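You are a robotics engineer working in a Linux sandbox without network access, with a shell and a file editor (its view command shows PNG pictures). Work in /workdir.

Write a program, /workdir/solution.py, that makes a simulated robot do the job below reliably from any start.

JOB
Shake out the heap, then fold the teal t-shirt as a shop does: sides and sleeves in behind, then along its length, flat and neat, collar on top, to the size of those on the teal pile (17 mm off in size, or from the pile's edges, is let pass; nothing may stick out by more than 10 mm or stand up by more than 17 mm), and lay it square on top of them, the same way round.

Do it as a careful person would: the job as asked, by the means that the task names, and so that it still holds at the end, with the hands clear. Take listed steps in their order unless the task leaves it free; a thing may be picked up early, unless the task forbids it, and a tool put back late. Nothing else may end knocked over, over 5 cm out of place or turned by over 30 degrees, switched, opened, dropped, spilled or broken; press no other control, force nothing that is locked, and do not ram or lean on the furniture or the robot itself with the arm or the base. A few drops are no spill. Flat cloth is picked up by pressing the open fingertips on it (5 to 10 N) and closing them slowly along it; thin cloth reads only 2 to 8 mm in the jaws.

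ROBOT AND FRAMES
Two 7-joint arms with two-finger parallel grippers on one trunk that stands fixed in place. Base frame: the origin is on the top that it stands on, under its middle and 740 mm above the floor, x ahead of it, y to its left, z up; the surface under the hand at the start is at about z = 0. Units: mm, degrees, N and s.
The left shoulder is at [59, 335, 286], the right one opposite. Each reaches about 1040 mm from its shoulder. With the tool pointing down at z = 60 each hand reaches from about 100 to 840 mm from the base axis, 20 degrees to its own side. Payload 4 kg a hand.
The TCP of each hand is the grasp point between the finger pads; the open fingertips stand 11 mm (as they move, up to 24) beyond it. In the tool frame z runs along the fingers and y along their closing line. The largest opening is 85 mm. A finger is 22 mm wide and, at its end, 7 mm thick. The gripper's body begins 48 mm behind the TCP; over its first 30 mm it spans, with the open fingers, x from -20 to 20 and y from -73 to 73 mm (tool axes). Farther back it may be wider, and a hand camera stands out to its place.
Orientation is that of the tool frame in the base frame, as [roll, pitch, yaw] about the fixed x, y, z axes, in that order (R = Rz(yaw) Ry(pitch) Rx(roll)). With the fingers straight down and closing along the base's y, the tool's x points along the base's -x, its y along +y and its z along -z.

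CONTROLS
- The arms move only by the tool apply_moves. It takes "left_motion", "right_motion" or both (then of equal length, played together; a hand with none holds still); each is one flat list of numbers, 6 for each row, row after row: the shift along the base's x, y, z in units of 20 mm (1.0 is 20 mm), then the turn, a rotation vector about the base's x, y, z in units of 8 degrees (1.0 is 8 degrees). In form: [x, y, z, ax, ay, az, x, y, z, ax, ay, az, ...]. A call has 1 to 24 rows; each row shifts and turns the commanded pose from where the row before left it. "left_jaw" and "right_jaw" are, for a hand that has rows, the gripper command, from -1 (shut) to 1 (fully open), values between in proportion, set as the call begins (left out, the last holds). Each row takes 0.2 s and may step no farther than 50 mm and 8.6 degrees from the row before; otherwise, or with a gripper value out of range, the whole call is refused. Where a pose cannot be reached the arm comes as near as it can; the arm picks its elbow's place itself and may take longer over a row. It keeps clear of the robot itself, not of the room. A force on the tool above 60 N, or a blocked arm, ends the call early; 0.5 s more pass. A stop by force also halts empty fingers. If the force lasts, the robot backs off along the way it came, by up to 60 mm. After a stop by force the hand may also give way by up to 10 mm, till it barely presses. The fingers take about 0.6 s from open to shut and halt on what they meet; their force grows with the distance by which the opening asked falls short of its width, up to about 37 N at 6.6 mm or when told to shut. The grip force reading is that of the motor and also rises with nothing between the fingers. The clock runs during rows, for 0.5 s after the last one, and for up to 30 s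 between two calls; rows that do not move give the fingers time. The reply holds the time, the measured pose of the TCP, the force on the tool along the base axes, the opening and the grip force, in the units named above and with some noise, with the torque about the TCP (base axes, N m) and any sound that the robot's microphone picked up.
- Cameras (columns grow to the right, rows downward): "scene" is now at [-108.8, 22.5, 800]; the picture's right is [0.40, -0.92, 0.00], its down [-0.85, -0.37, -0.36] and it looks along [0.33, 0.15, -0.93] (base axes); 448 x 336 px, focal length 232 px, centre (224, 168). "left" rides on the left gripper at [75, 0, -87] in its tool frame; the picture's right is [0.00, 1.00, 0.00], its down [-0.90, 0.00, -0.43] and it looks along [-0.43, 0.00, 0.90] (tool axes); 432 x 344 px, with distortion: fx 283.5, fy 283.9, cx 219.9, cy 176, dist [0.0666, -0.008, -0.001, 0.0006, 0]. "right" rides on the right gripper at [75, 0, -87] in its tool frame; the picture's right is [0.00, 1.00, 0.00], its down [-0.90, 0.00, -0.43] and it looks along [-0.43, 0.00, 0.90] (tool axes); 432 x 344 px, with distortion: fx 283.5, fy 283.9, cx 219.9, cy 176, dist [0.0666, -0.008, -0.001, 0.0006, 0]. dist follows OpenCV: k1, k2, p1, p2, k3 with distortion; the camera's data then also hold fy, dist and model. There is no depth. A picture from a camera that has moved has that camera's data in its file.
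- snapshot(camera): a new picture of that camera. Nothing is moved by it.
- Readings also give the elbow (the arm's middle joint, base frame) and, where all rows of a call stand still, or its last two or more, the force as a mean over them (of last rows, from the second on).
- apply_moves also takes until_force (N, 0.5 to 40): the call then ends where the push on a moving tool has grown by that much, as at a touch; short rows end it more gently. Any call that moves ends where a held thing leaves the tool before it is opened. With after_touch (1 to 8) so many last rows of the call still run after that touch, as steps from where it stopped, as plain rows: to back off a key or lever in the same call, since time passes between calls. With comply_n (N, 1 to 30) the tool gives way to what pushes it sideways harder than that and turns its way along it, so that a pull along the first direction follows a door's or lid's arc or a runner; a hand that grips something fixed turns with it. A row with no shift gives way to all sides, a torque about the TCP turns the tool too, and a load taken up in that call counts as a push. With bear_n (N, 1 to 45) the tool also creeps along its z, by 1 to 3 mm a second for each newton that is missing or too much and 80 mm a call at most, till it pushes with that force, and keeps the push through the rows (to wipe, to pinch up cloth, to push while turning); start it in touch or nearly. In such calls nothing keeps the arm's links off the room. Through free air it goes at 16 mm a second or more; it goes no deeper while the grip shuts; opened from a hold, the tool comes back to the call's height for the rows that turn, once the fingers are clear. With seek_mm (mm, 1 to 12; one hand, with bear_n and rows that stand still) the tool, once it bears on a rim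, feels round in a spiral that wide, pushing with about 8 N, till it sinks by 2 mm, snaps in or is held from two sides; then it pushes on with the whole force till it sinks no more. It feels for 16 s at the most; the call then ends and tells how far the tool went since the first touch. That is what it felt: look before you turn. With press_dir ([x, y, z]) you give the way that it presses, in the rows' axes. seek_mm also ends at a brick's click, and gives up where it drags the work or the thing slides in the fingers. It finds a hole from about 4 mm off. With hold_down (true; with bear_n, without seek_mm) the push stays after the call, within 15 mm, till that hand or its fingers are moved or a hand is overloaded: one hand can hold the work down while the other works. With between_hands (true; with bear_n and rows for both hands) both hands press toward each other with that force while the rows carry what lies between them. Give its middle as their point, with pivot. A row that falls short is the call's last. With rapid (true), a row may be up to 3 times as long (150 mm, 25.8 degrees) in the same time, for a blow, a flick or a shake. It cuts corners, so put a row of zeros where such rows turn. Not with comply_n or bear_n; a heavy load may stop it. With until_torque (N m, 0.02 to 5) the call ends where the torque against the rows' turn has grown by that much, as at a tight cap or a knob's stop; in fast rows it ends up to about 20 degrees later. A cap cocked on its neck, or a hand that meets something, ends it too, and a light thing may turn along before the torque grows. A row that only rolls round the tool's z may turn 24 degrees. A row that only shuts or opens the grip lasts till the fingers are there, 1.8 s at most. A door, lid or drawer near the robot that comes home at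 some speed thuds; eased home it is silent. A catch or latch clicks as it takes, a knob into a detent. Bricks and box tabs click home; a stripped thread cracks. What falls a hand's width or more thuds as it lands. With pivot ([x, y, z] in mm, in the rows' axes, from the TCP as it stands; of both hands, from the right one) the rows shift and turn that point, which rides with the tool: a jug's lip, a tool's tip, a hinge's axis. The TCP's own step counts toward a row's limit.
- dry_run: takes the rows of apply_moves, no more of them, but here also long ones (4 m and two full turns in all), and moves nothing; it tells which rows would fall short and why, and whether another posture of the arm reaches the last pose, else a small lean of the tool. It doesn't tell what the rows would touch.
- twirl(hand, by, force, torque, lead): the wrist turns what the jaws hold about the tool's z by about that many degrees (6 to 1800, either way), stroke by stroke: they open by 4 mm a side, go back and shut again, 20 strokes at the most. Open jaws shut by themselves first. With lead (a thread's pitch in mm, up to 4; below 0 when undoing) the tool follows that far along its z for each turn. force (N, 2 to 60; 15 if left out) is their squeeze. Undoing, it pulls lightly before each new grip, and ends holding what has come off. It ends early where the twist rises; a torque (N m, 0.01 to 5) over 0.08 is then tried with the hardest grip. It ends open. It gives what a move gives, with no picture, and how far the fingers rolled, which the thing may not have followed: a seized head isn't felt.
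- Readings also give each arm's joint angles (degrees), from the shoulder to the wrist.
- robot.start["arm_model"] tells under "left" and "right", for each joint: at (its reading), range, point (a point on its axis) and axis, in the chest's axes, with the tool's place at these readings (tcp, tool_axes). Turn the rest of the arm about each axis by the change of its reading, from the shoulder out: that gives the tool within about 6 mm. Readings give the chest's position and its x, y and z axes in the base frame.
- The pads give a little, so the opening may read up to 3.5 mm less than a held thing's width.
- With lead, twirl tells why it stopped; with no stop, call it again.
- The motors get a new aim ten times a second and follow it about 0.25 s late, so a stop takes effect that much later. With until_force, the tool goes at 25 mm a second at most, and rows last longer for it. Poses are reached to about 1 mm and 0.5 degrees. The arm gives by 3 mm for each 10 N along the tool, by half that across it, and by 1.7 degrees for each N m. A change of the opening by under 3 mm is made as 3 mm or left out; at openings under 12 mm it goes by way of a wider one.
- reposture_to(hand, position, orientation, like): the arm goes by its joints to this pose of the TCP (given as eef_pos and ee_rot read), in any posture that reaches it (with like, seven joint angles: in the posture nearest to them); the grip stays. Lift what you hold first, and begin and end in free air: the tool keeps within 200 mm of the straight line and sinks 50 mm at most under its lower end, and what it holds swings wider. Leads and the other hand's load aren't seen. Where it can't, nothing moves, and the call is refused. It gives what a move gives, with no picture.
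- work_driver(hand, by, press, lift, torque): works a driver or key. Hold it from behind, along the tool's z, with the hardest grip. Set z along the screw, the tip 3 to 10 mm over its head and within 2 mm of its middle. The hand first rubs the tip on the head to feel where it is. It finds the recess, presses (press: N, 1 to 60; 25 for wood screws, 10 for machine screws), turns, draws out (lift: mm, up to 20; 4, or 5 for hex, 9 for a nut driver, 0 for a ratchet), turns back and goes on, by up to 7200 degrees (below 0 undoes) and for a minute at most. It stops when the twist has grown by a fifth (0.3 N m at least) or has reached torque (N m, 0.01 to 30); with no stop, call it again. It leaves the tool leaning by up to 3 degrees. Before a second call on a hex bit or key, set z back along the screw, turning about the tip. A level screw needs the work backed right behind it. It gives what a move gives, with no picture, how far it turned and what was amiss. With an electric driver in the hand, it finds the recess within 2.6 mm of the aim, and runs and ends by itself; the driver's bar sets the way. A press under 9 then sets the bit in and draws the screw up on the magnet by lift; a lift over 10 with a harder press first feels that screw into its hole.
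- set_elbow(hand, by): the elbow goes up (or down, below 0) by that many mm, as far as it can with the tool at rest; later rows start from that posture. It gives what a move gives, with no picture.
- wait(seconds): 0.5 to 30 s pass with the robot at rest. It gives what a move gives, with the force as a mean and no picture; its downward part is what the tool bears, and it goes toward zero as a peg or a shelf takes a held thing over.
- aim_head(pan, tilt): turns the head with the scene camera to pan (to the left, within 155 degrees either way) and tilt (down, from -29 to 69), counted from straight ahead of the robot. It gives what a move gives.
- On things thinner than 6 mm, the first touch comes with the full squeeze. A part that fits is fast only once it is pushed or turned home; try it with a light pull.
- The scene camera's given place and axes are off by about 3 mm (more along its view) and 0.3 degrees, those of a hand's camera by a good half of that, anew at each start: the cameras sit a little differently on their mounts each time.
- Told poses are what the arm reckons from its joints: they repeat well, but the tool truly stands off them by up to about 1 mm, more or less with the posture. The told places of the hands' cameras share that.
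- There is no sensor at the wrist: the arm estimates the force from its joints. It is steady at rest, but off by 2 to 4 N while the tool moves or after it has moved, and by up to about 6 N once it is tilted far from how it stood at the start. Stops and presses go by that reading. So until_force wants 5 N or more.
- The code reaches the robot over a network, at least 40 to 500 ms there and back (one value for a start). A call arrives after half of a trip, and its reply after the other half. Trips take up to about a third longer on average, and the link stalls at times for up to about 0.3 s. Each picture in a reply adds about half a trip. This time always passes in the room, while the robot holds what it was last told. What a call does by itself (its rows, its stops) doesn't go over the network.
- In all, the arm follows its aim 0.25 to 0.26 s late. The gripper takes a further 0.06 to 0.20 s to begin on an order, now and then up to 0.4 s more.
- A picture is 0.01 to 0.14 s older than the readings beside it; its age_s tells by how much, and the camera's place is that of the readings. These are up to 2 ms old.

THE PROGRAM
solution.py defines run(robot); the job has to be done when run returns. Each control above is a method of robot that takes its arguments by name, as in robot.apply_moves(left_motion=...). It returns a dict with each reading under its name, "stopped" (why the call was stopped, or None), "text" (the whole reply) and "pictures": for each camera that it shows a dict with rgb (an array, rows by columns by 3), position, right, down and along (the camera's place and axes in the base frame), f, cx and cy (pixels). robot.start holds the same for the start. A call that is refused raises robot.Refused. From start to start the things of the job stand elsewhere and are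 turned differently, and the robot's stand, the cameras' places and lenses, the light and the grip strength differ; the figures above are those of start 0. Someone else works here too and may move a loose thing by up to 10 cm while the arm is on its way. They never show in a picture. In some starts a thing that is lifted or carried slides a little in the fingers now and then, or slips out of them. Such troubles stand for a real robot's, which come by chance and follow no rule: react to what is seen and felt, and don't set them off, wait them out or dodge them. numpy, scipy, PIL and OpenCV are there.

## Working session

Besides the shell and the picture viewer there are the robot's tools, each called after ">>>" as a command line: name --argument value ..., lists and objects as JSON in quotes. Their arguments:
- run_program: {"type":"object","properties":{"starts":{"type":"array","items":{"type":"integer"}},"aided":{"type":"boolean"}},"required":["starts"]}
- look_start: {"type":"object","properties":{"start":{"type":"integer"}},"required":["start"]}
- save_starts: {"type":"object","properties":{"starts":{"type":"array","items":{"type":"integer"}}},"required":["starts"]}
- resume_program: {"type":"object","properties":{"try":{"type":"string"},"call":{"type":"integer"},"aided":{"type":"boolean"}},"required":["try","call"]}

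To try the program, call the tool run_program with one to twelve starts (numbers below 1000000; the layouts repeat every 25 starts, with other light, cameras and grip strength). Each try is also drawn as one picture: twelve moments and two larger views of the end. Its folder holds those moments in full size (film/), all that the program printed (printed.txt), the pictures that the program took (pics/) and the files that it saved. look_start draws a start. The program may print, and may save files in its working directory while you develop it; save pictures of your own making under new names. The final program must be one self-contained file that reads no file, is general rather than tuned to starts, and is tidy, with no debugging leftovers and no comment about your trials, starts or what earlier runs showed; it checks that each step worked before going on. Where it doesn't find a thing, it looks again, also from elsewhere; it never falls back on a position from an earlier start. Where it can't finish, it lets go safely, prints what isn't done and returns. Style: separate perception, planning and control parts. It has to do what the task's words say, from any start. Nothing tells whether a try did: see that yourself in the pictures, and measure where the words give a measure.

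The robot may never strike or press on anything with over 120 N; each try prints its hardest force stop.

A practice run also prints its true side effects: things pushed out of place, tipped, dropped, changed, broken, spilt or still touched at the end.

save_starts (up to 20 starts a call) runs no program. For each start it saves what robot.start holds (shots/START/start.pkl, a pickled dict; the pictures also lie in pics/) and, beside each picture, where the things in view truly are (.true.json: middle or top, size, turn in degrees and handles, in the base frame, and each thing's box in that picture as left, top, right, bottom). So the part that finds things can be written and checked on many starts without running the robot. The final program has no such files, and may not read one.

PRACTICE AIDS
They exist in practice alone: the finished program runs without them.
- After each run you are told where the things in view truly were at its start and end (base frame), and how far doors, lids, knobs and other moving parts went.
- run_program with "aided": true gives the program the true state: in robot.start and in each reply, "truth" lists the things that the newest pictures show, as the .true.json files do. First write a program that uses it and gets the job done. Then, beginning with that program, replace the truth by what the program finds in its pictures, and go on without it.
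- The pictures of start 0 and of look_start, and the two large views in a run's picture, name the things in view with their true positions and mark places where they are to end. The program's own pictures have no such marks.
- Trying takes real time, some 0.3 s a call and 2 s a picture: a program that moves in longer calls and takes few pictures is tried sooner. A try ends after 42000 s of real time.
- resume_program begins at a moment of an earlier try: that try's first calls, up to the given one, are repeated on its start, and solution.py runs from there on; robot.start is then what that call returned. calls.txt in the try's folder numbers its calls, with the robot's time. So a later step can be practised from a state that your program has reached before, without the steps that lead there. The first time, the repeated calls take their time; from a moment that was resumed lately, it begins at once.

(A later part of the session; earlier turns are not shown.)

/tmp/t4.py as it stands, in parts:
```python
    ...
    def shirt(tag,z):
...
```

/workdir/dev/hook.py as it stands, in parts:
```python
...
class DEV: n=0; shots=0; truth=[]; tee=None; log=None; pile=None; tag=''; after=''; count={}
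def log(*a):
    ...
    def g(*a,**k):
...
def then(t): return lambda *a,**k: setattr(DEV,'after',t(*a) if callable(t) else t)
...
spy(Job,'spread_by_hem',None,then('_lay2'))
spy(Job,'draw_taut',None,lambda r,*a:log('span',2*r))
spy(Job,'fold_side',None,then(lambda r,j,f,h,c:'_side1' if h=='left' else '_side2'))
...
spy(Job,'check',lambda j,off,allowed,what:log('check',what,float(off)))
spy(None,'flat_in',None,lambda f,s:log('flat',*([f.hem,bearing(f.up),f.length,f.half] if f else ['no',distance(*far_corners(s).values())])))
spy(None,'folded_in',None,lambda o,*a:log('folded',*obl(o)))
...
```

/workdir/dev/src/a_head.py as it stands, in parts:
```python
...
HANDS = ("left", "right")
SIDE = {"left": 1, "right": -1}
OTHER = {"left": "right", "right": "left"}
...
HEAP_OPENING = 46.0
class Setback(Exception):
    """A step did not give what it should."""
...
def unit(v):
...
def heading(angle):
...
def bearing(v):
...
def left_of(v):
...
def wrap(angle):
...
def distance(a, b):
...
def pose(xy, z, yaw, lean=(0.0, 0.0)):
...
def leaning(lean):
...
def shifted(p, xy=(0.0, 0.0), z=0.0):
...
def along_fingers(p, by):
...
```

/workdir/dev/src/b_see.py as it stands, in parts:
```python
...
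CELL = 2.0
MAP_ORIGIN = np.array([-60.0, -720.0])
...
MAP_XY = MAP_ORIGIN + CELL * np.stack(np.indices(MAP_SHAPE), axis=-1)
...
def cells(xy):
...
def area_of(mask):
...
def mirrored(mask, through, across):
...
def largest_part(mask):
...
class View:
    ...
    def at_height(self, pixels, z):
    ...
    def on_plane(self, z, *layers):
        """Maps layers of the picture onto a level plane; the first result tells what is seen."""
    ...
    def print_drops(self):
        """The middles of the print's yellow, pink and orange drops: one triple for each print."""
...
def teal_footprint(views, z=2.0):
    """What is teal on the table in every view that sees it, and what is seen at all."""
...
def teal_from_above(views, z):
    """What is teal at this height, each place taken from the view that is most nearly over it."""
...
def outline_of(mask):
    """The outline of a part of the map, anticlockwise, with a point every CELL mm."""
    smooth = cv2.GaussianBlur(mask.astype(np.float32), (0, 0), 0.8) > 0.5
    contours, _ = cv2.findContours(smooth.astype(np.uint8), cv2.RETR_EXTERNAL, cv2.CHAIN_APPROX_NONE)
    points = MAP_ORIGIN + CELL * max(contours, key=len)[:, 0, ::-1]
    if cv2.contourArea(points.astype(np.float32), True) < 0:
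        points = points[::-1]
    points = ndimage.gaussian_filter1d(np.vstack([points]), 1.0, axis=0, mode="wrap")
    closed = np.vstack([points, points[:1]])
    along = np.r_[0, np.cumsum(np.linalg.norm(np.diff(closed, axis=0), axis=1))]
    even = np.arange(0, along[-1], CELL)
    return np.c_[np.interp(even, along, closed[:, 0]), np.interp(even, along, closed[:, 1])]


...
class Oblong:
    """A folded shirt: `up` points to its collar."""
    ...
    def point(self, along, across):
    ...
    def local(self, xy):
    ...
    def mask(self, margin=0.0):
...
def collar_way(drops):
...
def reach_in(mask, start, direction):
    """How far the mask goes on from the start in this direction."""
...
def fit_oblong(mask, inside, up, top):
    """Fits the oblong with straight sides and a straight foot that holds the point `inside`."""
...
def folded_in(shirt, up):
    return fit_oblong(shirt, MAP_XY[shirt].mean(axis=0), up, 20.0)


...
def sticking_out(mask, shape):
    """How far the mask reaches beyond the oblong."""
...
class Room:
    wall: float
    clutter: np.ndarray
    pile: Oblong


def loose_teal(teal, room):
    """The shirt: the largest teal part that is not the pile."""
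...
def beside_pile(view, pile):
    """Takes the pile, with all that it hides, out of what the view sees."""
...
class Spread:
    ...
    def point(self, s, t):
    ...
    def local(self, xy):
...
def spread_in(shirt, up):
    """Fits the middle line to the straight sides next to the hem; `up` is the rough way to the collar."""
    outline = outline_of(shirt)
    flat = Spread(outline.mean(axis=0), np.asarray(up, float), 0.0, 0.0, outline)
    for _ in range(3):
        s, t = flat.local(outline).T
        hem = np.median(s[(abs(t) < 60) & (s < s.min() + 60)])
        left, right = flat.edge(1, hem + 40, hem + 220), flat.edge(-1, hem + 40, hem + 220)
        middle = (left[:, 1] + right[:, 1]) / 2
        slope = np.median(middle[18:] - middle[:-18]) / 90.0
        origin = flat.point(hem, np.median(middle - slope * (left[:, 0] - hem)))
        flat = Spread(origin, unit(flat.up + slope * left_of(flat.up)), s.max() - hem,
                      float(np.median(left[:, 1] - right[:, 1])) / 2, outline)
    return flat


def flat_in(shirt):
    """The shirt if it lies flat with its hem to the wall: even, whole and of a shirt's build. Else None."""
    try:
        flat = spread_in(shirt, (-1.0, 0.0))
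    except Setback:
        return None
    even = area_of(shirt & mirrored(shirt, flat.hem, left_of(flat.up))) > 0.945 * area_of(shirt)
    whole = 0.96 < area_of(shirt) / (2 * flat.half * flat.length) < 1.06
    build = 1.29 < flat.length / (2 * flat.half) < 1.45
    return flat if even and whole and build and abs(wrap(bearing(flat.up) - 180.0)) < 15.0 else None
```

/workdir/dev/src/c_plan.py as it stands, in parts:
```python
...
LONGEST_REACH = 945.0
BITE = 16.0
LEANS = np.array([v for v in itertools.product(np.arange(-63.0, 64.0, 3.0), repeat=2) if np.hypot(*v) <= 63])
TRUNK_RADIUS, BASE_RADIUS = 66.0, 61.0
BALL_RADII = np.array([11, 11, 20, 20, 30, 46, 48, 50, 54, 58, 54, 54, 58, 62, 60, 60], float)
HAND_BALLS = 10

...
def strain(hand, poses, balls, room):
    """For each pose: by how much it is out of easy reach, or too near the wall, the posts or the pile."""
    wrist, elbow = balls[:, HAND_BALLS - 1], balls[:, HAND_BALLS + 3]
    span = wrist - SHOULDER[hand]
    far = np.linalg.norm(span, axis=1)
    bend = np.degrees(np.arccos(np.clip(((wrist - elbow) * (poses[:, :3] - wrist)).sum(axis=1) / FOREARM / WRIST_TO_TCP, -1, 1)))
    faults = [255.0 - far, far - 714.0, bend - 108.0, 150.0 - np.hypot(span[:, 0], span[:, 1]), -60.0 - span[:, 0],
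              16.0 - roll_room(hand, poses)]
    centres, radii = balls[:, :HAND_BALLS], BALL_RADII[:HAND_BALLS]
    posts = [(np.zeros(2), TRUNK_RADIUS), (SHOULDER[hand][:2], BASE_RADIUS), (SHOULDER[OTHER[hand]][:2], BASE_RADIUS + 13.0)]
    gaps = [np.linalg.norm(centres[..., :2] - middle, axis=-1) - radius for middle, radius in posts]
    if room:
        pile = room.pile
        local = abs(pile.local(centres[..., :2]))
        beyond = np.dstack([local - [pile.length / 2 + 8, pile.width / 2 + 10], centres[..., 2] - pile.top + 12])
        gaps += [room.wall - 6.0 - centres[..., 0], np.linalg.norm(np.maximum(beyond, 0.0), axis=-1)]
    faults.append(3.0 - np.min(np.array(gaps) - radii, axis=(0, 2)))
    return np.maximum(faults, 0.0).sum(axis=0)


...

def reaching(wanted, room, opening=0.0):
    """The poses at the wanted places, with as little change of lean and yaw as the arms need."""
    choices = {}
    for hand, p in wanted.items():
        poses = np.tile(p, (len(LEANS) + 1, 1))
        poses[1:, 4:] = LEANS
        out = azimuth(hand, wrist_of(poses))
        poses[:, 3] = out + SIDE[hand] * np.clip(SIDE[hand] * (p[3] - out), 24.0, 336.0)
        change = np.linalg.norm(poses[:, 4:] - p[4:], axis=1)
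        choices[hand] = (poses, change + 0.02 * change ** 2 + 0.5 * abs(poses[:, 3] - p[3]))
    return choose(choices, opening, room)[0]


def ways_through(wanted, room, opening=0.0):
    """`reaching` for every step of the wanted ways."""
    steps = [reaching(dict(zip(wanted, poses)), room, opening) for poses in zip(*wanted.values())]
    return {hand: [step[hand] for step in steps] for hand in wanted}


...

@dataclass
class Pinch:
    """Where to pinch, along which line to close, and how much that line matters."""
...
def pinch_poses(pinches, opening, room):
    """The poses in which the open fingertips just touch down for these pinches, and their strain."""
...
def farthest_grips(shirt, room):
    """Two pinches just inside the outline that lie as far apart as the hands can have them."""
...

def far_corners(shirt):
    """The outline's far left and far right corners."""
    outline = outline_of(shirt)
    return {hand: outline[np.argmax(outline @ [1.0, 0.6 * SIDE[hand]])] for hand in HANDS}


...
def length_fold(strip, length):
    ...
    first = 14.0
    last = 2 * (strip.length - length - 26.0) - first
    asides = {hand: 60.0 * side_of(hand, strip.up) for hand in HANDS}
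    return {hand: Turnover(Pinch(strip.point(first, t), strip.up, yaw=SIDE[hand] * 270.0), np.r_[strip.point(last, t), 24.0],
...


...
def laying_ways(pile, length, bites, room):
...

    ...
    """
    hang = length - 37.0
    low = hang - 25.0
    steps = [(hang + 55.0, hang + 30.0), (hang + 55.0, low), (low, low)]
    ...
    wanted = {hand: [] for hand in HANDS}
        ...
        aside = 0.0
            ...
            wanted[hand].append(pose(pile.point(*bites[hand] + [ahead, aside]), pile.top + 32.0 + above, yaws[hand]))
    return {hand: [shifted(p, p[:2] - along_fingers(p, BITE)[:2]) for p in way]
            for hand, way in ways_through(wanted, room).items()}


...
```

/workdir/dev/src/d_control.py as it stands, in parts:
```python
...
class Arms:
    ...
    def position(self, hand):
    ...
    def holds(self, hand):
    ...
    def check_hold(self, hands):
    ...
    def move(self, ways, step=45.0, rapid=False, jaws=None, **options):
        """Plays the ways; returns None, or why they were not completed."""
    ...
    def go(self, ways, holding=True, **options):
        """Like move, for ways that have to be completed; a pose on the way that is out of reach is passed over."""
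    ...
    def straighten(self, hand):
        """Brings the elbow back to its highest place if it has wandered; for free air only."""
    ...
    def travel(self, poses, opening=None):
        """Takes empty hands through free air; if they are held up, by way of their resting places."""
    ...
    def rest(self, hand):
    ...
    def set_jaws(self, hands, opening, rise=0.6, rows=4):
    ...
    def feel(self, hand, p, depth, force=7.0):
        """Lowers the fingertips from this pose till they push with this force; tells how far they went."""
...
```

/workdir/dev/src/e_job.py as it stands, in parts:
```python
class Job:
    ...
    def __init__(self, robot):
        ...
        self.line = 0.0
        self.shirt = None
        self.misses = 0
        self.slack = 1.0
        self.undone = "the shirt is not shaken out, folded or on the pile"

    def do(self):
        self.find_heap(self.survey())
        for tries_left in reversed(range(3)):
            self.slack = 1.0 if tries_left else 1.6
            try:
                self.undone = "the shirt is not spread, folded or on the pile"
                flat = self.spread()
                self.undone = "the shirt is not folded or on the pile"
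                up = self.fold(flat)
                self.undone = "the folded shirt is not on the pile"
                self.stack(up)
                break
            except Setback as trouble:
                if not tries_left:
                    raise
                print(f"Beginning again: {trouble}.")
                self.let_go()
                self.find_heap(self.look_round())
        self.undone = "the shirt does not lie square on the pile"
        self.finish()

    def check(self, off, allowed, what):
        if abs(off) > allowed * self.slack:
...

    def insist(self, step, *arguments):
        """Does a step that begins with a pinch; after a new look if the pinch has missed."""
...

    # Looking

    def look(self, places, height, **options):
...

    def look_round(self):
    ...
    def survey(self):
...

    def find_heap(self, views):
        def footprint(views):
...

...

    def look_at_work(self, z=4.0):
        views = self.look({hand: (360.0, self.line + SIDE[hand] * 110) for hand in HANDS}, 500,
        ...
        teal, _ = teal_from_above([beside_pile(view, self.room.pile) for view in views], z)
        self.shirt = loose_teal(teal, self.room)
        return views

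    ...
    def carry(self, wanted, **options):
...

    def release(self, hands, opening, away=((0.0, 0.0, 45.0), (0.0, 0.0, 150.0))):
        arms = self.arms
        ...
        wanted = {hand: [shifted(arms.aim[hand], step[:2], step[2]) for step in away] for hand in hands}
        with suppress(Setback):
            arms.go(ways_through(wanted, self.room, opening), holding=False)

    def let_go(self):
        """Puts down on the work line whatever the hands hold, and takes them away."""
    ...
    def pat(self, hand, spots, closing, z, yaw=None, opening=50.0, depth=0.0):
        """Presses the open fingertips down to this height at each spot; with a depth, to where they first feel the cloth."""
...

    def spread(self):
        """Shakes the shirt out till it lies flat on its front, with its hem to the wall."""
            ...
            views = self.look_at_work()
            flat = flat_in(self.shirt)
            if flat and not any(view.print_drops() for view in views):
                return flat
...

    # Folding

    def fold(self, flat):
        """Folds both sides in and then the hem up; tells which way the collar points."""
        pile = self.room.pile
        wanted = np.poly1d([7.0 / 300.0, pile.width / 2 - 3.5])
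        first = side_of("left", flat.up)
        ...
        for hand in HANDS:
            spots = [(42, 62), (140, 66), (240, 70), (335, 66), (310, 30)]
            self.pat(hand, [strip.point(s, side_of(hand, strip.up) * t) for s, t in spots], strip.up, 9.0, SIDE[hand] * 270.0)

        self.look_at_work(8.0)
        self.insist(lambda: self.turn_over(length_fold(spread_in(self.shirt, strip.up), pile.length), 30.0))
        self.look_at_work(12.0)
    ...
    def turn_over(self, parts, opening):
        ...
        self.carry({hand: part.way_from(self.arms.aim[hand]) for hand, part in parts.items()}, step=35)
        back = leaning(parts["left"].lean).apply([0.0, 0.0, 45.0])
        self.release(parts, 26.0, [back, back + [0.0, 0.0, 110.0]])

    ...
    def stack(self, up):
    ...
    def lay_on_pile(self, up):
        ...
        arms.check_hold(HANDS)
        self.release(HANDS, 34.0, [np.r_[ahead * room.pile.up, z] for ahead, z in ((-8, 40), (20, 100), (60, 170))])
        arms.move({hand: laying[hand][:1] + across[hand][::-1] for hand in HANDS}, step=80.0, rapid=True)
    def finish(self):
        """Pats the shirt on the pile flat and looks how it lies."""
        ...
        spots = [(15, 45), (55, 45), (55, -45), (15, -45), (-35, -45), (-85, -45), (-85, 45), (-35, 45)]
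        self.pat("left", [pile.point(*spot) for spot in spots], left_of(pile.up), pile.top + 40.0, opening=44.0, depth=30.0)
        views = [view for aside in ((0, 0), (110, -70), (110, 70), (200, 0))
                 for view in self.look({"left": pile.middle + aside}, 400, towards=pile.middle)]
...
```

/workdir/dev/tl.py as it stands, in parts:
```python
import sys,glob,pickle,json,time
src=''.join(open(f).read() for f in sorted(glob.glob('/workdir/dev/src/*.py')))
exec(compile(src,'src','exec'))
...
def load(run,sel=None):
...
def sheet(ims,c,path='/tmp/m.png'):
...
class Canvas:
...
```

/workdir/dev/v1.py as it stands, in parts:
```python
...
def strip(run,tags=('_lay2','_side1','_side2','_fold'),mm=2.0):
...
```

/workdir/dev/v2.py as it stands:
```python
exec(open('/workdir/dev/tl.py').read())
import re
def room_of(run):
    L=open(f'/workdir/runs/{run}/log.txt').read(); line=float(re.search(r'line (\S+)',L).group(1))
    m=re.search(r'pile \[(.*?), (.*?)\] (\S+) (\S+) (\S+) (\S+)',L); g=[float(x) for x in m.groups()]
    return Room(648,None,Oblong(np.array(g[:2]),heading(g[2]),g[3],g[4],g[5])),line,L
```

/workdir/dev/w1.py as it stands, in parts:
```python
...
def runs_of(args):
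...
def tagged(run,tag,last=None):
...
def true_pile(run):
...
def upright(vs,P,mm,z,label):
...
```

View /tmp/m.png

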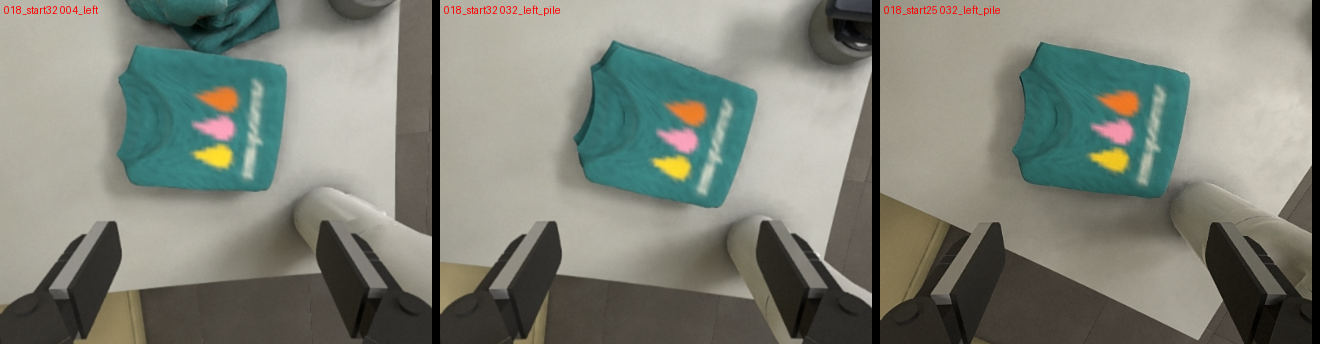

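```bash
cd /workdir; python3 - <<'E'
import pickle,glob
for run in sorted(glob.glob('runs/018_start*')):
    last=None; out=[]
    for f in sorted(glob.glob(run+'/snap_*.pkl')):
        for t in pickle.load(open(f,'rb'))['truth'] or []:
            if t['name'].startswith('folded') and t['centre'][2]>45:
                k=(t['centre'][0],t['centre'][1],t['yaw'])
                if k!=last: out.append((f.split('/')[-1][5:-4],k)); last=k
    if len(out)>1: print(run,out)
E
awk '/_hover/{f=1} f{print; n++} n>22{exit}' runs/018_start32/log.txt | cut -c1-135 | grep -v snap | head -16
```

```text
runs/018_start32 [('000_left', (237.0, 169.0, -101.0)), ('020_left_side1', (232.0, 175.0, -98.0))]
runs/018_start35 [('000_left', (294.0, 278.0, -114.0)), ('020_left_side1', (294.0, 279.0, -114.0))]
[36] t=63.8 r=2 L[141, 26, 162] F[2, -1, 2] w46.4 q[72, 13, -2, -133] | R[298, -70, 162] F[1, 0, 1] w46.1 q[46, 17, -1, 11]
[37] t=65.2 r=19 L[141, 26, 31] F[2, 2, 2] w46.4 q[74, 32, 0, -134] | R[299, -70, 30] F[1, 1, 1] w46.4 q[46, 34, -1, 10]
[38] t=66.5 r=35 L[143, 24, 28] F[4, 1, 17] w38.1 q[75, 32, 0, -135] | R[299, -70, 25] F[2, -1, 7] w46.7 q[45, 35, -1, 10]
[39] t=67.3 r=26 L[141, 25, 28] F[0, -1, 6] w46.7 q[75, 32, 0, -134] | R[299, -70, 25] F[2, 0, 7] w46.7 q[45, 35, -1, 10]
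[40] t=73.4 r=419 L[142, 24, 29] F[3, -2, 12] w6.7 q[75, 32, 0, -134] | R[298, -69, 27] F[-1, 0, 12] w6.1 q[46, 34, -1, 10]
pinched [141.5, 25.7, 21.3, 238.3, -0.0, -0.0] [298.3, -70.3, 21.3, -121.2, -0.0, -0.0] [6.7, 6.1]
[41] t=76.6 r=131 L[380, -85, 440] F[2, 1, -1] w6.1 q[48, 30, -5, -53] | R[380, -266, 441] F[-1, -1, -1] w4.8 q[25, 1, 15, -10]
[42] t=81.4 r=164 L[380, 10, 442] F[2, -4, 0] w6.1 q[41, 19, -5, -45] | R[381, -360, 440] F[0, 2, -1] w4.8 q[16, 1, 22, 6]   ! ["stoppe
span 357.3
[43] t=85.2 r=116 L[380, 4, 439] F[2, -2, 2] w6.1 q[41, 18, -5, -46] | R[379, -354, 440] F[0, 1, -1] w4.8 q[14, 0, 19, 5]
[44] t=89.3 r=111 L[256, -10, 98] F[1, -2, 1] w6.1 q[55, 28, -6, -64] | R[255, -340, 101] F[1, 0, 0] w4.5 q[12, 13, 18, 12]
[45] t=90.8 r=30 L[256, -11, 98] F[1, -2, 1] w46.1 q[55, 28, -6, -64] | R[255, -340, 101] F[1, -1, 0] w46.1 q[12, 13, 18, 12]
[46] t=92.2 r=6 L[256, -11, 250] F[1, 0, 1] w46.1 q[54, 15, -7, -62] | R[256, -339, 251] F[0, 0, 0] w45.6 q[17, -7, 17, 0]
[47] t=95.2 r=7 L[359, -17, 394] F[1, 1, 1] w85.1 q[-6, 28, -80, 20] | R[360, -334, 396] F[0, -1, -1] w85.1 q[84, -23, 72, 77]
[50] t=99.6 r=8 L[360, -17, 395] F[0, -1, -1] w85.1 q[38, 11, -3, 49] | R[360, -334, 396] F[0, 0, -1] w85.1 q[84, -23, 72, 77] repostur
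[51] t=104.8 r=11 L[360, -17, 396] F[2, -1, 0] w85.1 q[38, 11, -3, 49] | R[360, -333, 396] F[-1, 0, 2] w85.1 q[-10, 0, 6, 106] repostur
```

```bash
cd /workdir; awk '/^flat \[/{f=1} f{print; n++} n>22{exit}' runs/018_start32/log.txt | cut -c1-150 | grep -v reposture; python3 - <<'E'
import pickle,glob
for f in sorted(glob.glob('runs/018_start32/snap_*.pkl'))[10:22]:
    print(f.split('/')[-1][5:-4],[(t['centre'],t['yaw']) for t in pickle.load(open(f,'rb'))['truth'] or [] if t['name'].startswith('folded')][:1])
E
```

```text
flat [575.0, -176.8] 176.77 429.49 162.34
[73] t=161.3 r=5 L[291, 24, 223] F[0, 0, 0] w32.3 q[99, 23, 63, -24] | R[564, -31, 223] F[0, 0, 1] w32.0 q[17, 45, -31, 132]
   [76] snap18 left _hover [[567, -31, 2], [560, -326, 8], [260, -336, 1], [282, 1, 1], [153, -152, 2]] top 35.0 open 0.92
   [77] snap19 right _hover [[567, -31, 2], [560, -326, 8], [260, -336, 1], [282, 1, 1], [153, -152, 2]] top 35.0 open 0.92
[78] t=168.1 r=2 L[292, 25, 112] F[1, -1, 2] w32.3 q[52, 25, 0, -49] | R[563, -31, 113] F[0, 0, 1] w32.0 q[30, 47, 0, 146]
[79] t=169.3 r=8 L[292, 24, 39] F[0, -1, 17] w33.3 q[53, 35, 1, -49] | R[564, -32, 32] F[0, -1, 1] w32.0 q[29, 53, 0, 146]
[80] t=170.5 r=29 L[292, 25, 36] F[1, 0, 10] w31.7 q[53, 35, 0, -49] | R[564, -32, 26] F[0, 0, 5] w32.3 q[29, 54, 0, 146]
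[81] t=171.4 r=22 L[292, 25, 36] F[1, 0, 10] w31.7 q[53, 35, 0, -49] | R[564, -31, 26] F[-1, -1, 7] w32.3 q[30, 54, 0, 147]
[82] t=173.6 r=52 L[291, 25, 35] F[1, -2, 4] w0.0 q[53, 35, 0, -49] | R[565, -32, 26] F[-1, -2, 6] w2.9 q[30, 53, 1, 147]
[83] t=174.9 r=34 L[292, 24, 36] F[3, -2, 4] w42.4 q[52, 35, 0, -49] | R[565, -32, 26] F[-1, -2, 6] w2.9 q[30, 53, 1, 147]
[84] t=175.9 r=21 L[292, 23, 36] F[2, -1, 9] w42.9 q[53, 35, 0, -49] | R[564, -32, 26] F[0, -1, 6] w2.9 q[30, 53, 1, 147]
[85] t=178.0 r=56 L[292, 25, 33] F[3, -2, 2] w1.6 q[53, 36, 0, -49] | R[565, -32, 26] F[0, -1, 6] w2.9 q[30, 53, 0, 147]
pinched [291.4, 24.7, 23.0, 176.8, -0.0, 0.0] [563.1, -31.6, 23.0, -3.2, 0.0, -0.0] [1.6, 2.9]
[86] t=182.3 r=98 L[282, -155, 36] F[2, -2, -1] w1.6 q[81, 78, 14, -70] | R[557, -142, 35] F[1, 0, 1] w2.9 q[-37, 74, -55, 156]
[87] t=183.7 r=31 L[282, -155, 36] F[2, -2, -1] w26.4 q[81, 78, 14, -70] | R[557, -142, 36] F[2, 0, 0] w25.9 q[-37, 74, -55, 155]
[88] t=186.3 r=23 L[279, -189, 175] F[2, 0, 0] w26.4 q[76, 42, 7, -69] | R[555, -176, 175] F[2, 1, -1] w25.9 q[-43, 59, -63, 146]
[89] t=188.6 r=4 L[360, -17, 397] F[2, -2, 1] w85.1 q[-7, 29, -82, 19] | R[360, -333, 396] F[1, 1, 1] w85.1 q[-72, 1, -56, 105]
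   [90] snap20 left _side1 [[569, -139, 10], [570, -317, 13], [264, -334, 1], [298, -76, 25], [156, -145, 2]] top 57.0 open 0.72
   [91] snap21 right _side1 [[569, -139, 10], [570, -317, 13], [264, -334, 1], [298, -76, 25], [156, -145, 2]] top 57.0 open 0.72
010_left_hover [([237.0, 169.0, 52.0], -101.0)]
011_right_hover [([237.0, 169.0, 52.0], -101.0)]
012_left_lay1 [([237.0, 169.0, 52.0], -101.0)]
013_right_lay1 [([237.0, 169.0, 52.0], -101.0)]
014_left_hover [([237.0, 169.0, 52.0], -101.0)]
015_right_hover [([237.0, 169.0, 52.0], -101.0)]
016_left_lay2 [([237.0, 169.0, 52.0], -101.0)]
017_right_lay2 [([237.0, 169.0, 52.0], -101.0)]
018_left_hover [([237.0, 169.0, 52.0], -101.0)]
019_right_hover [([237.0, 169.0, 52.0], -101.0)]
020_left_side1 [([232.0, 175.0, 52.0], -98.0)]
021_right_side1 [([232.0, 175.0, 52.0], -98.0)]
```

```bash
cd /workdir; cp -r dev/src dev/src_018; grep -n "corners_of\|Corner" dev/src/*.py | head; grep -h "^span" runs/01[0-4]*/log.txt | cut -d' ' -f2 | sort -n | tr '\n' ' '; python3 - <<'E'
import re
def sub(path,old,new,count=1):
    s=open(path).read(); assert old in s,(path,old[:60]); open(path,'w').write(s.replace(old,new,count))
def between(path,a,b,new):
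    s=open(path).read(); i=s.index(a); j=s.index(b,i) if b else len(s); open(path,'w').write(s[:i]+new+s[j:])
B='dev/src/b_see.py'; C='dev/src/c_plan.py'; E='dev/src/e_job.py'
between(B,'@dataclass\nclass Corner','@dataclass\nclass Oblong','')
sub(B,'''    points = MAP_ORIGIN + CELL * max(contours, key=len)''','''    if not contours or max(map(len, contours)) < 20:
        raise Setback("the shirt is not to be seen")
    points = MAP_ORIGIN + CELL * max(contours, key=len)''')
sub(B,'ndimage.gaussian_filter1d(np.vstack([points]), 1.0','ndimage.gaussian_filter1d(points, 1.0')
sub(B,'return fit_oblong(shirt, MAP_XY[shirt].mean(axis=0), up, 20.0)','return fit_oblong(shirt, outline_of(shirt).mean(axis=0), up, 20.0)')
sub(B,'''        hem = np.median(s[(abs(t) < 60) & (s < s.min() + 60)])
''','''        on_hem = (abs(t) < 60) & (s < s.min() + 60)
        if not on_hem.any():
            raise Setback("the shirt does not lie spread")
        hem = np.median(s[on_hem])
''')
sub(B,'''    clutter: np.ndarray
    pile: Oblong
''','''    clutter: np.ndarray
    pile: Oblong
''')
between(B,'def flat_in',None,'''def flat_in(shirt):
    """The shirt if it lies flat with its hem to the wall: even, whole and of a shirt's build. Else None."""
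    try:
        flat = spread_in(shirt, (-1.0, 0.0))
    except Setback:
        return None
    even = area_of(shirt & mirrored(shirt, flat.hem, left_of(flat.up))) > 0.935 * area_of(shirt)
    whole = 0.96 < area_of(shirt) / (2 * flat.half * flat.length) < 1.1
    build = 1.23 < flat.length / (2 * flat.half) < 1.45
    return flat if even and whole and build and abs(wrap(bearing(flat.up) - 180.0)) < 15.0 else None


def ridge_in(views, flat):
    """How strongly a ridge shades the flat shirt across its width, as a pleat underneath does."""
    s, t = np.meshgrid(np.arange(70.0, flat.length - 90.0, CELL), np.arange(0.0, 110.0, CELL), indexing="ij")
    shading = []
    for view in views:
        side = np.sign(flat.local(view.place[:2])[1])
        at = cells(flat.point(s[..., None], side * t[..., None]))
        bright = view.on_plane(4.0, np.log(view.bright))[1][at]
        fine = ndimage.gaussian_filter(bright, (1.5, 12.0)) - ndimage.gaussian_filter(bright, (7.0, 12.0))
        shading.append(np.ptp(fine[8:-8, :40], axis=0).mean())
    return float(np.mean(shading))


@dataclass
class Hem:
    """A straight edge between two corners, left and right as seen from inside the shirt."""
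    left: np.ndarray
    right: np.ndarray

    @property
    def out(self):
        return -left_of(unit(self.left - self.right))


def hem_in(shirt, pile):
    """The edge that is most like a hem: straight, with square corners and of the right length. Else None."""
    outline = outline_of(shirt)
    best, least = None, 40.0
    for angle in np.arange(-180.0, 180.0, 4.0):
        first, last = [np.argmax(outline @ heading(angle + aside)) for aside in (-31.0, 31.0)]
        hem = Hem(outline[last], outline[first])
        length = distance(hem.left, hem.right)
        if not 1.4 < length / pile.width < 1.9:
            continue
        edge = np.roll(outline, -first, axis=0)[:(last - first) % len(outline)]
        inside = (hem.left + hem.right) / 2 - 50.0 * hem.out
        behind = sum(reach_in(shirt, inside, side * left_of(hem.out)) for side in (-1, 1))
        fault = abs((edge - hem.right) @ hem.out).max() + 0.3 * abs(behind - length) + 0.5 * abs(wrap(angle - bearing(hem.out)))
        if fault < least:
            best, least = hem, fault
    return best


def front_is_up(views, hem):
    """Whether the print is seen standing upright over this hem."""
    prints = [np.c_[view.at_height(drops, 5.0), np.zeros(3)] for view in views for drops in view.print_drops()]
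    return any(collar_way(drops) @ hem.out < -0.7 for drops in prints)
''')

sub(C,'centres[..., 2] - pile.top + 12])','centres[..., 2] - pile.top - 6])')
sub(C,'''def reaching(wanted, room, opening=0.0):
    """The poses at the wanted places, with as little change of lean and yaw as the arms need."""
''','''def reaching(wanted, room, opening=0.0, lever=np.zeros((2, 2))):
    """The poses at the wanted places, with as little change of lean and yaw as the arms need.

    A hand that leans stands back by `lever` times the level part of its fingers' direction.
    """
''')
sub(C,'''        poses[1:, 4:] = LEANS
''','''        poses[1:, 4:] = LEANS
        poses[:, :2] -= (along_fingers(poses, 1.0)[:, :2] - p[:2]) @ lever
''')
sub(C,'''def ways_through(wanted, room, opening=0.0):''','''def ways_through(wanted, room, opening=0.0, **options):''')
sub(C,'room, opening) for poses in zip','room, opening, **options) for poses in zip')
between(C,'def far_corners','@dataclass\nclass Turnover','''def hem_pinches(hem, swapped):
    """Pinches at the corners of the hem; with the hands swapped, the shirt comes to lie on its other face."""
    corners = dict(zip(HANDS, (hem.right, hem.left) if swapped else (hem.left, hem.right)))
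    across = unit(corners["left"] - corners["right"])
    return {hand: Pinch(corner - 13.0 * hem.out - 16.0 * SIDE[hand] * across, hem.out,
                        yaw=SIDE[hand] * 270.0 + wrap(bearing(across) - 90.0)) for hand, corner in corners.items()}


@dataclass
class Lane:
    """A line over the table along which the hands go side by side, `half` either side of it."""
    middle: np.ndarray
    way: np.ndarray
    half: float
    yaws: dict

    def through(self, *points):
        """The wanted ways through these (distance from the middle, height)."""
        return {hand: [pose(self.middle + ahead * self.way + SIDE[hand] * self.half * left_of(unit(self.way)), z, yaw)
                       for ahead, z in points] for hand, yaw in self.yaws.items()}


def lane_for(poses, line, way):
    """The lane across the work line's middle for two hands that hold the shirt in these poses."""
    across = poses["left"][:2] - poses["right"][:2]
    turn = wrap(bearing(left_of(way)) - bearing(across))
    return Lane(np.array([WORK_X, line]), np.array(way), np.linalg.norm(across) / 2 - 2.0,
                {hand: p[3] + turn for hand, p in poses.items()})


def side_crease(pile):
    """How far from the middle line a side is to be creased, for each s. The hem end is narrower, to stay hidden."""
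    return np.poly1d([TAPER, pile.width / 2 + 2.0 - 330.0 * TAPER])


''')
sub(C,'BITE = 16.0\n','BITE = 16.0\nWORK_X = 380.0\nTAPER = 0.045\nDIP = 25.0\n')
sub(C,'asides = {hand: 60.0 * side_of','asides = {hand: (strip.half - 32.0) * side_of')
sub(C,'low = hang - 25.0','low = hang - DIP')
sub(C,'''    return {hand: [shifted(p, p[:2] - along_fingers(p, BITE)[:2]) for p in way]
            for hand, way in ways_through(wanted, room).items()}
''','''    return ways_through(wanted, room, lever=BITE * np.eye(2) + 28.0 * np.outer(pile.up, pile.up))
''')
E
cat > /tmp/t.py <<'E'
exec(open('/workdir/dev/w1.py').read().split("if __name__")[0])
for rn in ['018','014']:
  for run in runs_of([rn]):
    room,line,L=room_of(run); fs=sorted(glob.glob(f'/workdir/runs/{run}/snap_*.pkl')); o=[]
    for i in [i for i,f in enumerate(fs) if f.endswith(('left_lay2.pkl','left_lay1.pkl'))]:
        vs=[beside_pile(v,room.pile) for v in load(run,[i,i+1])]
        sh=loose_teal(teal_from_above(vs,4.0)[0],room); h=hem_in(sh,room.pile); f=flat_in(sh)
        o.append(fs[i][-8:-4]+(' hem%d@%d%s'%(distance(h.left,h.right),bearing(h.out),'UP' if front_is_up(vs,h) else '') if h else ' nohem')+(' r%d'%(1000*ridge_in(vs,f)) if f else ''))
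    print(run,*o,sep=' | ')
E
python3 /tmp/t.py
```

```text
dev/src/b_see.py:236:class Corner:
dev/src/b_see.py:243:def corners_of(outline, arm=24.0, bluntest=130.0):
dev/src/b_see.py:248:    return [Corner(i, outline[i], unit(unit(back[i]) + unit(ahead[i])), angle[i])
018_start25 | lay1 hem306@-3 | lay2 hem300@1 r18
018_start26 | lay1 hem289@0 | lay2 hem290@0 r19
018_start28 | lay1 hem293@4 | lay2 hem299@0 r17
018_start29 | lay1 hem305@1 | lay2 hem310@0 r20
018_start30 | lay1 hem284@4 | lay2 hem287@2 r67
018_start31 | lay1 hem293@3 | lay2 hem300@0 r19
018_start32 | lay1 hem300@1 | lay2 hem300@0 r20
018_start33 | lay1 hem293@0 | lay2 hem294@1 r17
018_start35 | lay1 hem293@3 | lay2 hem292@0 r21
018_start37 | lay1 hem286@11 | lay2 hem301@0 r77 | lay2 hem296@1 r15 | lay2 hem290@0 r16 | lay2 hem300@-3 r15 | lay2 hem304@-3 r16 | lay1 hem253@-49 | lay2 nohem
018_start38 | lay1 hem278@-1 | lay2 hem282@0 r33
018_start39 | lay1 hem288@0 | lay2 hem294@0 r90
014_start0 | lay1 hem290@1 | lay2 hem278@0 r54
014_start1 | lay1 hem297@4 | lay2 hem290@0 r19
014_start2 | lay1 hem282@2 | lay2 hem285@0 r19
014_start3 | lay1 hem279@1 | lay2 hem287@1 r18
014_start4 | lay1 hem308@-156UP | lay2 hem321@-125UP
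014_start5 | lay1 hem295@2 | lay2 hem296@0 r19
014_start6 | lay1 hem293@1 | lay2 hem281@-1 r77
014_start7 | lay1 hem296@1 | lay2 hem294@0 r17
014_start10 | lay1 hem302@4 | lay2 hem307@0 r43
014_start12 | lay1 hem287@1 | lay2 hem269@0 r89
014_start13 | lay1 hem288@0 | lay2 hem276@0 r18
014_start14 | lay1 hem290@2 | lay2 hem298@0 r22
```

```bash
cd /workdir; cat > dev/w6.py <<'E'
"""All spread looks with the hem found: python3 dev/w6.py RUNNO starts"""
exec(open('/workdir/dev/w1.py').read().split("if __name__")[0])
ims=[]; first=int(os.environ.get('F',0)); mm=float(os.environ.get('MM',3.0))
for run in runs_of(sys.argv[1:]):
    room,line,L=room_of(run); fs=sorted(glob.glob(f'/workdir/runs/{run}/snap_*.pkl'))
    for i in [i for i,f in enumerate(fs) if re.search(r'left_lay\w+.pkl',f)][first:]:
        raw=load(run,[i,i+1]); c=Canvas(raw,(365,line),275,300,mm,5,run[9:]+fs[i][-9:-4])
        vs=[beside_pile(v,room.pile) for v in raw]
        try:
            sh=loose_teal(teal_from_above(vs,4.0)[0],room); h=hem_in(sh,room.pile)
            if h: c.line([h.left,h.right],(255,0,255) if front_is_up(vs,h) else (255,0,0))
        except Setback: pass
        for t in vs[0].truth or []:
            if t['name']=='teal t-shirt':
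                for k in t['own_corners'][2:]: c.dot(k,(255,255,0))
                for k in t['own_corners'][:2]: c.dot(k,(0,0,255))
        ims.append(c.im)
sheet(ims,int(os.environ.get('C',1600//ims[0].shape[1])))
E
F=5 python3 dev/w6.py 018 37; cp /tmp/m.png /tmp/a.png; python3 dev/w6.py 014 4; cp /tmp/m.png /tmp/b.png; python3 - <<'E'
exec(open('/workdir/dev/w1.py').read().split("if __name__")[0])
ims=[Image.open('/tmp/a.png'),Image.open('/tmp/b.png')]
e=[]
for s in (0,6,10,12):
    run=f'014_start{s}'; vs=tagged(run,'_pat') or tagged(run,'_end')
    if vs: e.append(upright(vs[:1],true_pile(run),1.6,80,run))
ims.append(Image.fromarray(np.hstack(e)))
W=Image.new('RGB',(sum(i.width for i in ims),190)); x=0
for i in ims: W.paste(i,(x,0)); x+=i.width
W.save('/tmp/m.png')
E
```

```text
(no output)
```

View /tmp/m.png

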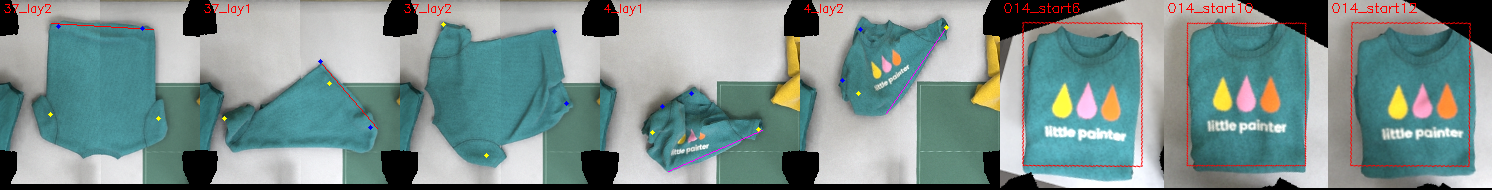

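```bash
cd /workdir; cat > dev/ed.py <<'E'
def sub(path,old,new,count=1):
    s=open(path).read(); assert old in s,(path,old[:60]); open(path,'w').write(s.replace(old,new,count))
def between(path,a,b,new):
    s=open(path).read(); i=s.index(a); j=s.index(b,i) if b else len(s); open(path,'w').write(s[:i]+new+s[j:])
A,B,C,D,E=['/workdir/dev/src/'+n+'.py' for n in ('a_head','b_see','c_plan','d_control','e_job')]; H='/workdir/dev/hook.py'
E
python3 - <<'E'
exec(open('dev/ed.py').read())
sub(B,'''def hem_in(shirt, pile):
    """The edge that is most like a hem: straight, with square corners and of the right length. Else None."""''','''def prints_in(views):
    """The drops of each print that is seen on the table."""
    return [view.at_height(drops, 8.0) for view in views for drops in view.print_drops()]


def hem_in(shirt, prints, pile):
    """The edge that is most like a hem: straight, square at its ends, long enough and far from the print. Else None."""''')
sub(B,'''        if not 1.4 < length / pile.width < 1.9:''','''        if not 1.33 < length / pile.width < 1.9 or any((hem.left - drops[1]) @ hem.out < 150.0 for drops in prints):''')
between(B,'def front_is_up',None,'''def front_is_up(prints, hem):
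    """Whether the print stands upright over this hem."""
    return any(collar_way(drops) @ hem.out < -0.7 for drops in prints)
''')

between(E,'    def do(self):','    def check(','''    def do(self):
        views = self.survey()
        for tries_left in reversed(range(3)):
            self.slack = 1.0 if tries_left else 1.6
            try:
                self.undone = "the shirt is not spread, folded or on the pile"
                flat = self.spread(views or self.look_round())
                self.undone = "the shirt is not folded or on the pile"
                up = self.fold(flat)
                self.undone = "the folded shirt is not on the pile"
                self.stack(up)
                self.undone = "the shirt does not lie square on the pile"
                return self.finish()
            except Setback as trouble:
                if not tries_left:
                    raise
                print(f"Beginning again: {trouble}.")
                self.let_go()
                views = None

''')
between(E,'    def insist(','    # Looking','''    def insist(self, step, *arguments, look=None):
        """Does a step that begins with a pinch; after a new look if the pinch has missed."""
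        self.misses = 0
        while True:
            try:
                return step(*arguments)
            except Missed:
                self.misses += 1
                if self.misses > 2:
                    raise
                (look or self.look_at_work)()

''')
between(E,'    def find_heap(','    def look_at_work','''    def find_heap(self, views=None):
        """Looks at the shirt from several sides; tells whether it lies on the table."""
        def footprint(views):
            return loose_teal(teal_footprint([beside_pile(view, self.room.pile) for view in views])[0], self.room)

        self.shirt = footprint(views or self.look_round())
        if area_of(self.shirt) < 7000.0:
            return False
        middle = MAP_XY[self.shirt].mean(axis=0)
        hand = "right" if middle[0] < 330 and middle[1] < 330 or middle[1] < 0 else "left"
        self.shirt = footprint([view for aside in ((100, -70), (110, 90), (-30, 80), (-30, -100))
                                for view in self.look({hand: middle + aside}, 440, towards=middle)])
        return True

''')
between(E,'    def release(','    def let_go','''    def release(self, hands, opening, away=((0.0, 0.0, 0.0), (0.0, 0.0, 105.0))):
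        """Opens the jaws and draws the fingers out of the cloth, and from there on by these shifts."""
        arms = self.arms
        arms.set_jaws(hands, opening, rows=2)
        wanted = {hand: [np.r_[along_fingers(arms.aim[hand], -43.0) + step, arms.aim[hand][3:]] for step in away] for hand in hands}
        with suppress(Setback):
            arms.go(ways_through(wanted, self.room, opening), holding=False)

''')
between(E,'    def spread(self):','    # Folding','''    def spread(self, views):
        """Shakes the shirt out till it lies flat on its front, with its hem to the wall."""
        if self.find_heap(views):
            self.insist(self.open_heap, look=self.find_heap)
        else:
            self.take_off_pile()
        by_hem, front_up = 0, False
        for _ in range(10):
            views = self.look_at_work()
            prints, flat = prints_in(views), flat_in(self.shirt)
            if flat and not prints and (by_hem > 1 or ridge_in(views, flat) < 0.05):
                return flat
            hem = hem_in(self.shirt, prints, self.room.pile)
            if hem and (by_hem < 2 or flat or front_up):
                front_up = self.insist(self.spread_by_hem, front_up or front_is_up(prints, hem))
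                by_hem += 1
            else:
                self.insist(self.open_heap)
                by_hem, front_up = 0, False
        raise Setback("the shirt does not come to lie flat")

    def hang(self, way, ahead, z):
        """Lifts what the hands hold and brings it over a lane that runs this way."""
        lane = lane_for(self.arms.aim, self.line, way)
        top = lane.through((ahead, z))
        up = {hand: shifted(p, z=90.0) for hand, p in self.arms.aim.items()}
        self.carry({hand: [up[hand], (up[hand] + top[hand][0]) / 2] + top[hand] for hand in HANDS})
        return lane

    def draw_taut(self, lane, ahead, z, most, ease):
        """Moves the hands apart till the cloth between them pulls; gives the lane of that width, less the ease."""
        arms = self.arms
        arms.move(ways_through(replace(lane, half=most).through((ahead, z)), self.room), step=20.0, until_force=6.0)
        arms.check_hold(HANDS)
        return replace(lane, half=distance(arms.position("left"), arms.position("right")) / 2 - ease)

    def shake(self, lane, ahead, z):
        top = ways_through(lane.through((ahead, z + 50.0)), self.room)
        self.arms.go({hand: [shifted(p, z=dz) for dz in (0, -110, -110, 0, 0, -110, -110, -50)]
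                      for hand, (p,) in top.items()}, step=140.0, rapid=True)

    def open_heap(self):
        """Shakes the shirt by two far ends and draws it out over the table; by one end if it does not fall open."""
        self.pinch(farthest_grips(self.shirt, self.room), HEAP_OPENING, over=140.0)
        lane = self.draw_taut(self.hang((1.0, 0.0), 0.0, 440.0), 0.0, 440.0, 240.0, 6.0)
        self.openings += 1
        if lane.half < 150.0:
            hand = HANDS[self.openings % 2]
            self.release([OTHER[hand]], HEAP_OPENING, [(0.0, SIDE[OTHER[hand]] * 60.0, 0.0)])
            self.arms.rest(OTHER[hand])
            return self.shake_by_one_end(hand)
        self.shake(lane, 0.0, 440.0)
        far = self.room.wall - WORK_X - 118.0
        lane = replace(lane, half=lane.half - 15.0)
        self.carry(lane.through((far, 400), (far - 10, 330), (far - 140, 220), (far - 270, 100)), step=40)
        self.release(HANDS, HEAP_OPENING)

    def shake_by_one_end(self, hand):
        """Lets the shirt fall open from one hand and draws it out slantwise, so that both ends can be taken."""
        here = self.arms.aim[hand]
        lane = Lane(np.array([WORK_X, self.line]), heading(-45.0 * SIDE[hand]), 0.0, {hand: here[3]})
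        self.carry({hand: [shifted(here, z=max(450.0 - here[2], 0.0))] + lane.through((0.0, 550.0))[hand]})
        self.shake(lane, 0.0, 550.0)
        self.carry(lane.through((170, 520), (170, 420), (0, 260), (-190, 70)), step=40)
        self.release([hand], HEAP_OPENING)

    def take_off_pile(self):
        """Takes back a shirt that has not come to lie on the pile as it should."""
        arms, pile = self.arms, self.room.pile
        pinch = Pinch(pile.point(60.0, 55.0), pile.up, 0.2, z=pile.top + 64.0)
        start = pinch_poses({"left": pinch}, HEAP_OPENING, self.room)[0]["left"]
        arms.rest("right")
        arms.travel(reaching({"left": shifted(start, z=130.0)}, self.room, HEAP_OPENING), HEAP_OPENING)
        arms.straighten("left")
        arms.feel("left", start, 52.0, force=5.0)
        arms.set_jaws(["left"], 0.0)
        if not arms.holds("left"):
            self.release(["left"], HEAP_OPENING)
            raise Setback("the shirt is neither on the table nor on the pile")
        self.shake_by_one_end("left")

    def spread_by_hem(self, front_up):
        """Shakes the shirt by the corners of its hem and draws it out flat on its front.

        If the hands would have to cross for that, it is only turned sideways, front up; tells whether so.
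        """
        hem = hem_in(self.shirt, [] if self.misses else self.prints, self.room.pile)
        if not hem:
            return front_up
        sideways = (-1 if front_up else 1) * hem.out[0] < -0.4
        self.pinch(pinch_poses(hem_pinches(hem, front_up != sideways), 28.0, self.room)[0], 28.0)
        if sideways:
            lane = self.hang((0.0, -1.0 if self.line > 0 else 1.0), -60.0, 480.0)
            self.carry(lane.through((-140, 425), (-10, 230), (125, 55), (145, 32)), step=40)
        else:
            lane = self.hang((1.0, 0.0), -50.0, 530.0)
            lane = self.draw_taut(lane, -50.0, 530.0, lane.half + 30.0, HEM_EASE)
            self.shake(lane, -50.0, 530.0)
            far = self.room.wall - WORK_X - 92.0
            self.carry(lane.through((-130, 495), (-205, 462), (-220, 425), (-130, 335), (20, 180), (far - 30, 55), (far, 32)), step=40)
        self.release(HANDS, 36.0)
        return sideways

''')
sub(E,'''        self.shirt = None
''','''        self.shirt = None
        self.prints = []
        self.openings = 0
''')
sub(E,'''        self.shirt = loose_teal(teal, self.room)
        return views''','''        self.shirt, self.prints = loose_teal(teal, self.room), prints_in(views)
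        return views''')
sub(E,'''            prints, flat = prints_in(views), flat_in(self.shirt)
            if flat and not prints and''','''            flat = flat_in(self.shirt)
            if flat and not self.prints and''')
sub(E,'hem = hem_in(self.shirt, prints, self.room.pile)','hem = hem_in(self.shirt, self.prints, self.room.pile)')
sub(E,'front_is_up(prints, hem)','front_is_up(self.prints, hem)')
sub(E,'[] if self.misses else self.prints','self.prints')
sub(E,'wanted = np.poly1d([7.0 / 300.0, pile.width / 2 - 3.5])','wanted = side_crease(pile)')
sub(E,'''            spots = [(42, 62), (140, 66), (240, 70), (335, 66), (310, 30)]
''','''            spots = [(s, wanted(s) - PAT_INSET) for s in (42, 140, 240)] + [(335, 66), (310, 30)]
''')
sub(E,'strip.up), pile.length), 30.0))','strip.up), pile.length - 7.0), 30.0))')
sub(E,'''        back = leaning(parts["left"].lean).apply([0.0, 0.0, 45.0])
        self.release(parts, 26.0, [back, back + [0.0, 0.0, 110.0]])''','''        self.release(parts, 26.0)''')
sub(E,'((-8, 40), (20, 100), (60, 170))','((-8, 0), (20, 60), (60, 130))')
sub(E,'''        self.pat("left", [pile.point(*spot) for spot in spots], left_of(pile.up), pile.top + 40.0, opening=44.0, depth=30.0)
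''','''        with suppress(Setback):
            self.pat("left", [pile.point(*spot) for spot in spots], left_of(pile.up), pile.top + 38.0, opening=44.0, depth=32.0)
''')
sub(C,'DIP = 25.0\n','DIP = 25.0\nHEM_EASE = 4.0\nPAT_INSET = 16.0\n')

sub(H,"lambda f,s:log('flat',*([f.hem,bearing(f.up),f.length,f.half] if f else ['no',distance(*far_corners(s).values())])))","lambda f,s:log('flat',*([f.hem,bearing(f.up),f.length,f.half] if f else ['no',area_of(s)])))\nspy(None,'hem_in',None,lambda h,*a:log('hem',*([distance(h.left,h.right),bearing(h.out)] if h else ['no'])))\nspy(None,'ridge_in',None,lambda r,*a:log('ridge',1000*r))\nspy(Job,'take_off_pile',lambda j:log('TAKEOFF'),then('_lay0'))\nspy(Job,'shake_by_one_end',lambda j,h:log('BYONE',h))")
sub(H,"lambda r,*a:log('span',2*r))","lambda r,j,lane,*a:log('span',2*lane.half,2*r.half))")
E
cat > /tmp/t.py <<'E'
exec(open('/workdir/dev/w1.py').read().split("if __name__")[0])
for run in runs_of(['018']):
    room,line,L=room_of(run)
    vs=[beside_pile(v,room.pile) for v in tagged(run,'_heap')]
    sh=loose_teal(teal_footprint(vs)[0],room); g=farthest_grips(sh,room)
    old=[eval(x) for x in re.search(r'pinched (\[.*?\]) (\[.*?\])',L).groups()]
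    vp=tagged(run,'_pat',4); s=''
    if vp:
        P=Oblong(*[f(x) for f,x in zip((lambda a:np.array(eval(a)),lambda a:heading(float(a)),float,float,float),re.findall(r'pile2 (\[.*?\]) (\S+) (\S+) (\S+) (\S+)',L)[-1])])
        m=largest_part(teal_from_above(vp[:1],P.top+16)[0]&P.mask(60)); q=P.local(outline_of(m)); o=fit_oblong(m,P.middle,P.up,0)
        s='ext %d %d | %d %d fit %dx%d at %s %.1f out %.0f'%(q[:,0].min(),q[:,0].max(),q[:,1].min(),q[:,1].max(),o.width,o.length,P.local(o.middle).round(),wrap(bearing(o.up)-bearing(P.up)),sticking_out(m,o))
    print(run[9:],int(area_of(sh)),[np.abs(g[h]-o).round().max() for h,o in zip(HANDS,old)],s)
E
python3 /tmp/t.py | sed 's/np.float64//g'
```

```text
25 27960 [(0.0), (0.0)] ext -127 127 | -104 108 fit 204x254 at [-0. -1.] -2.4 out 5
26 28092 [(0.0), (0.0)] ext -125 122 | -90 102 fit 184x245 at [-5.  7.] 3.8 out 4
28 28340 [(0.0), (0.0)] ext -122 126 | -91 106 fit 192x247 at [1. 7.] 2.1 out 2
29 27820 [(0.0), (0.0)] ext -116 115 | -96 96 fit 188x228 at [-1.  2.] -1.4 out 3
30 27608 [(0.0), (0.0)] ext -128 123 | -98 93 fit 184x246 at [ 0. -2.] -2.1 out 8
31 27944 [(0.0), (0.0)] ext -129 126 | -98 107 fit 192x251 at [-3.  5.] -0.5 out 8
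32 27004 [(0.0), (0.0)] ext -129 123 | -98 103 fit 196x247 at [-2.  3.] 0.0 out 4
33 27768 [(0.0), (0.0)] ext -125 124 | -101 88 fit 183x247 at [ 1. -4.] -1.9 out 6
35 28068 [(0.0), (0.0)] ext -119 123 | -102 102 fit 188x242 at [ 1. -2.] 0.0 out 11
37 27432 [(449.0), (247.0)] 
38 27572 [(0.0), (0.0)] ext -149 119 | -92 95 fit 182x253 at [-14.   4.] -3.6 out 6
39 28032 [(0.0), (0.0)] ext -119 135 | -93 101 fit 184x249 at [4. 4.] 5.0 out 3
```

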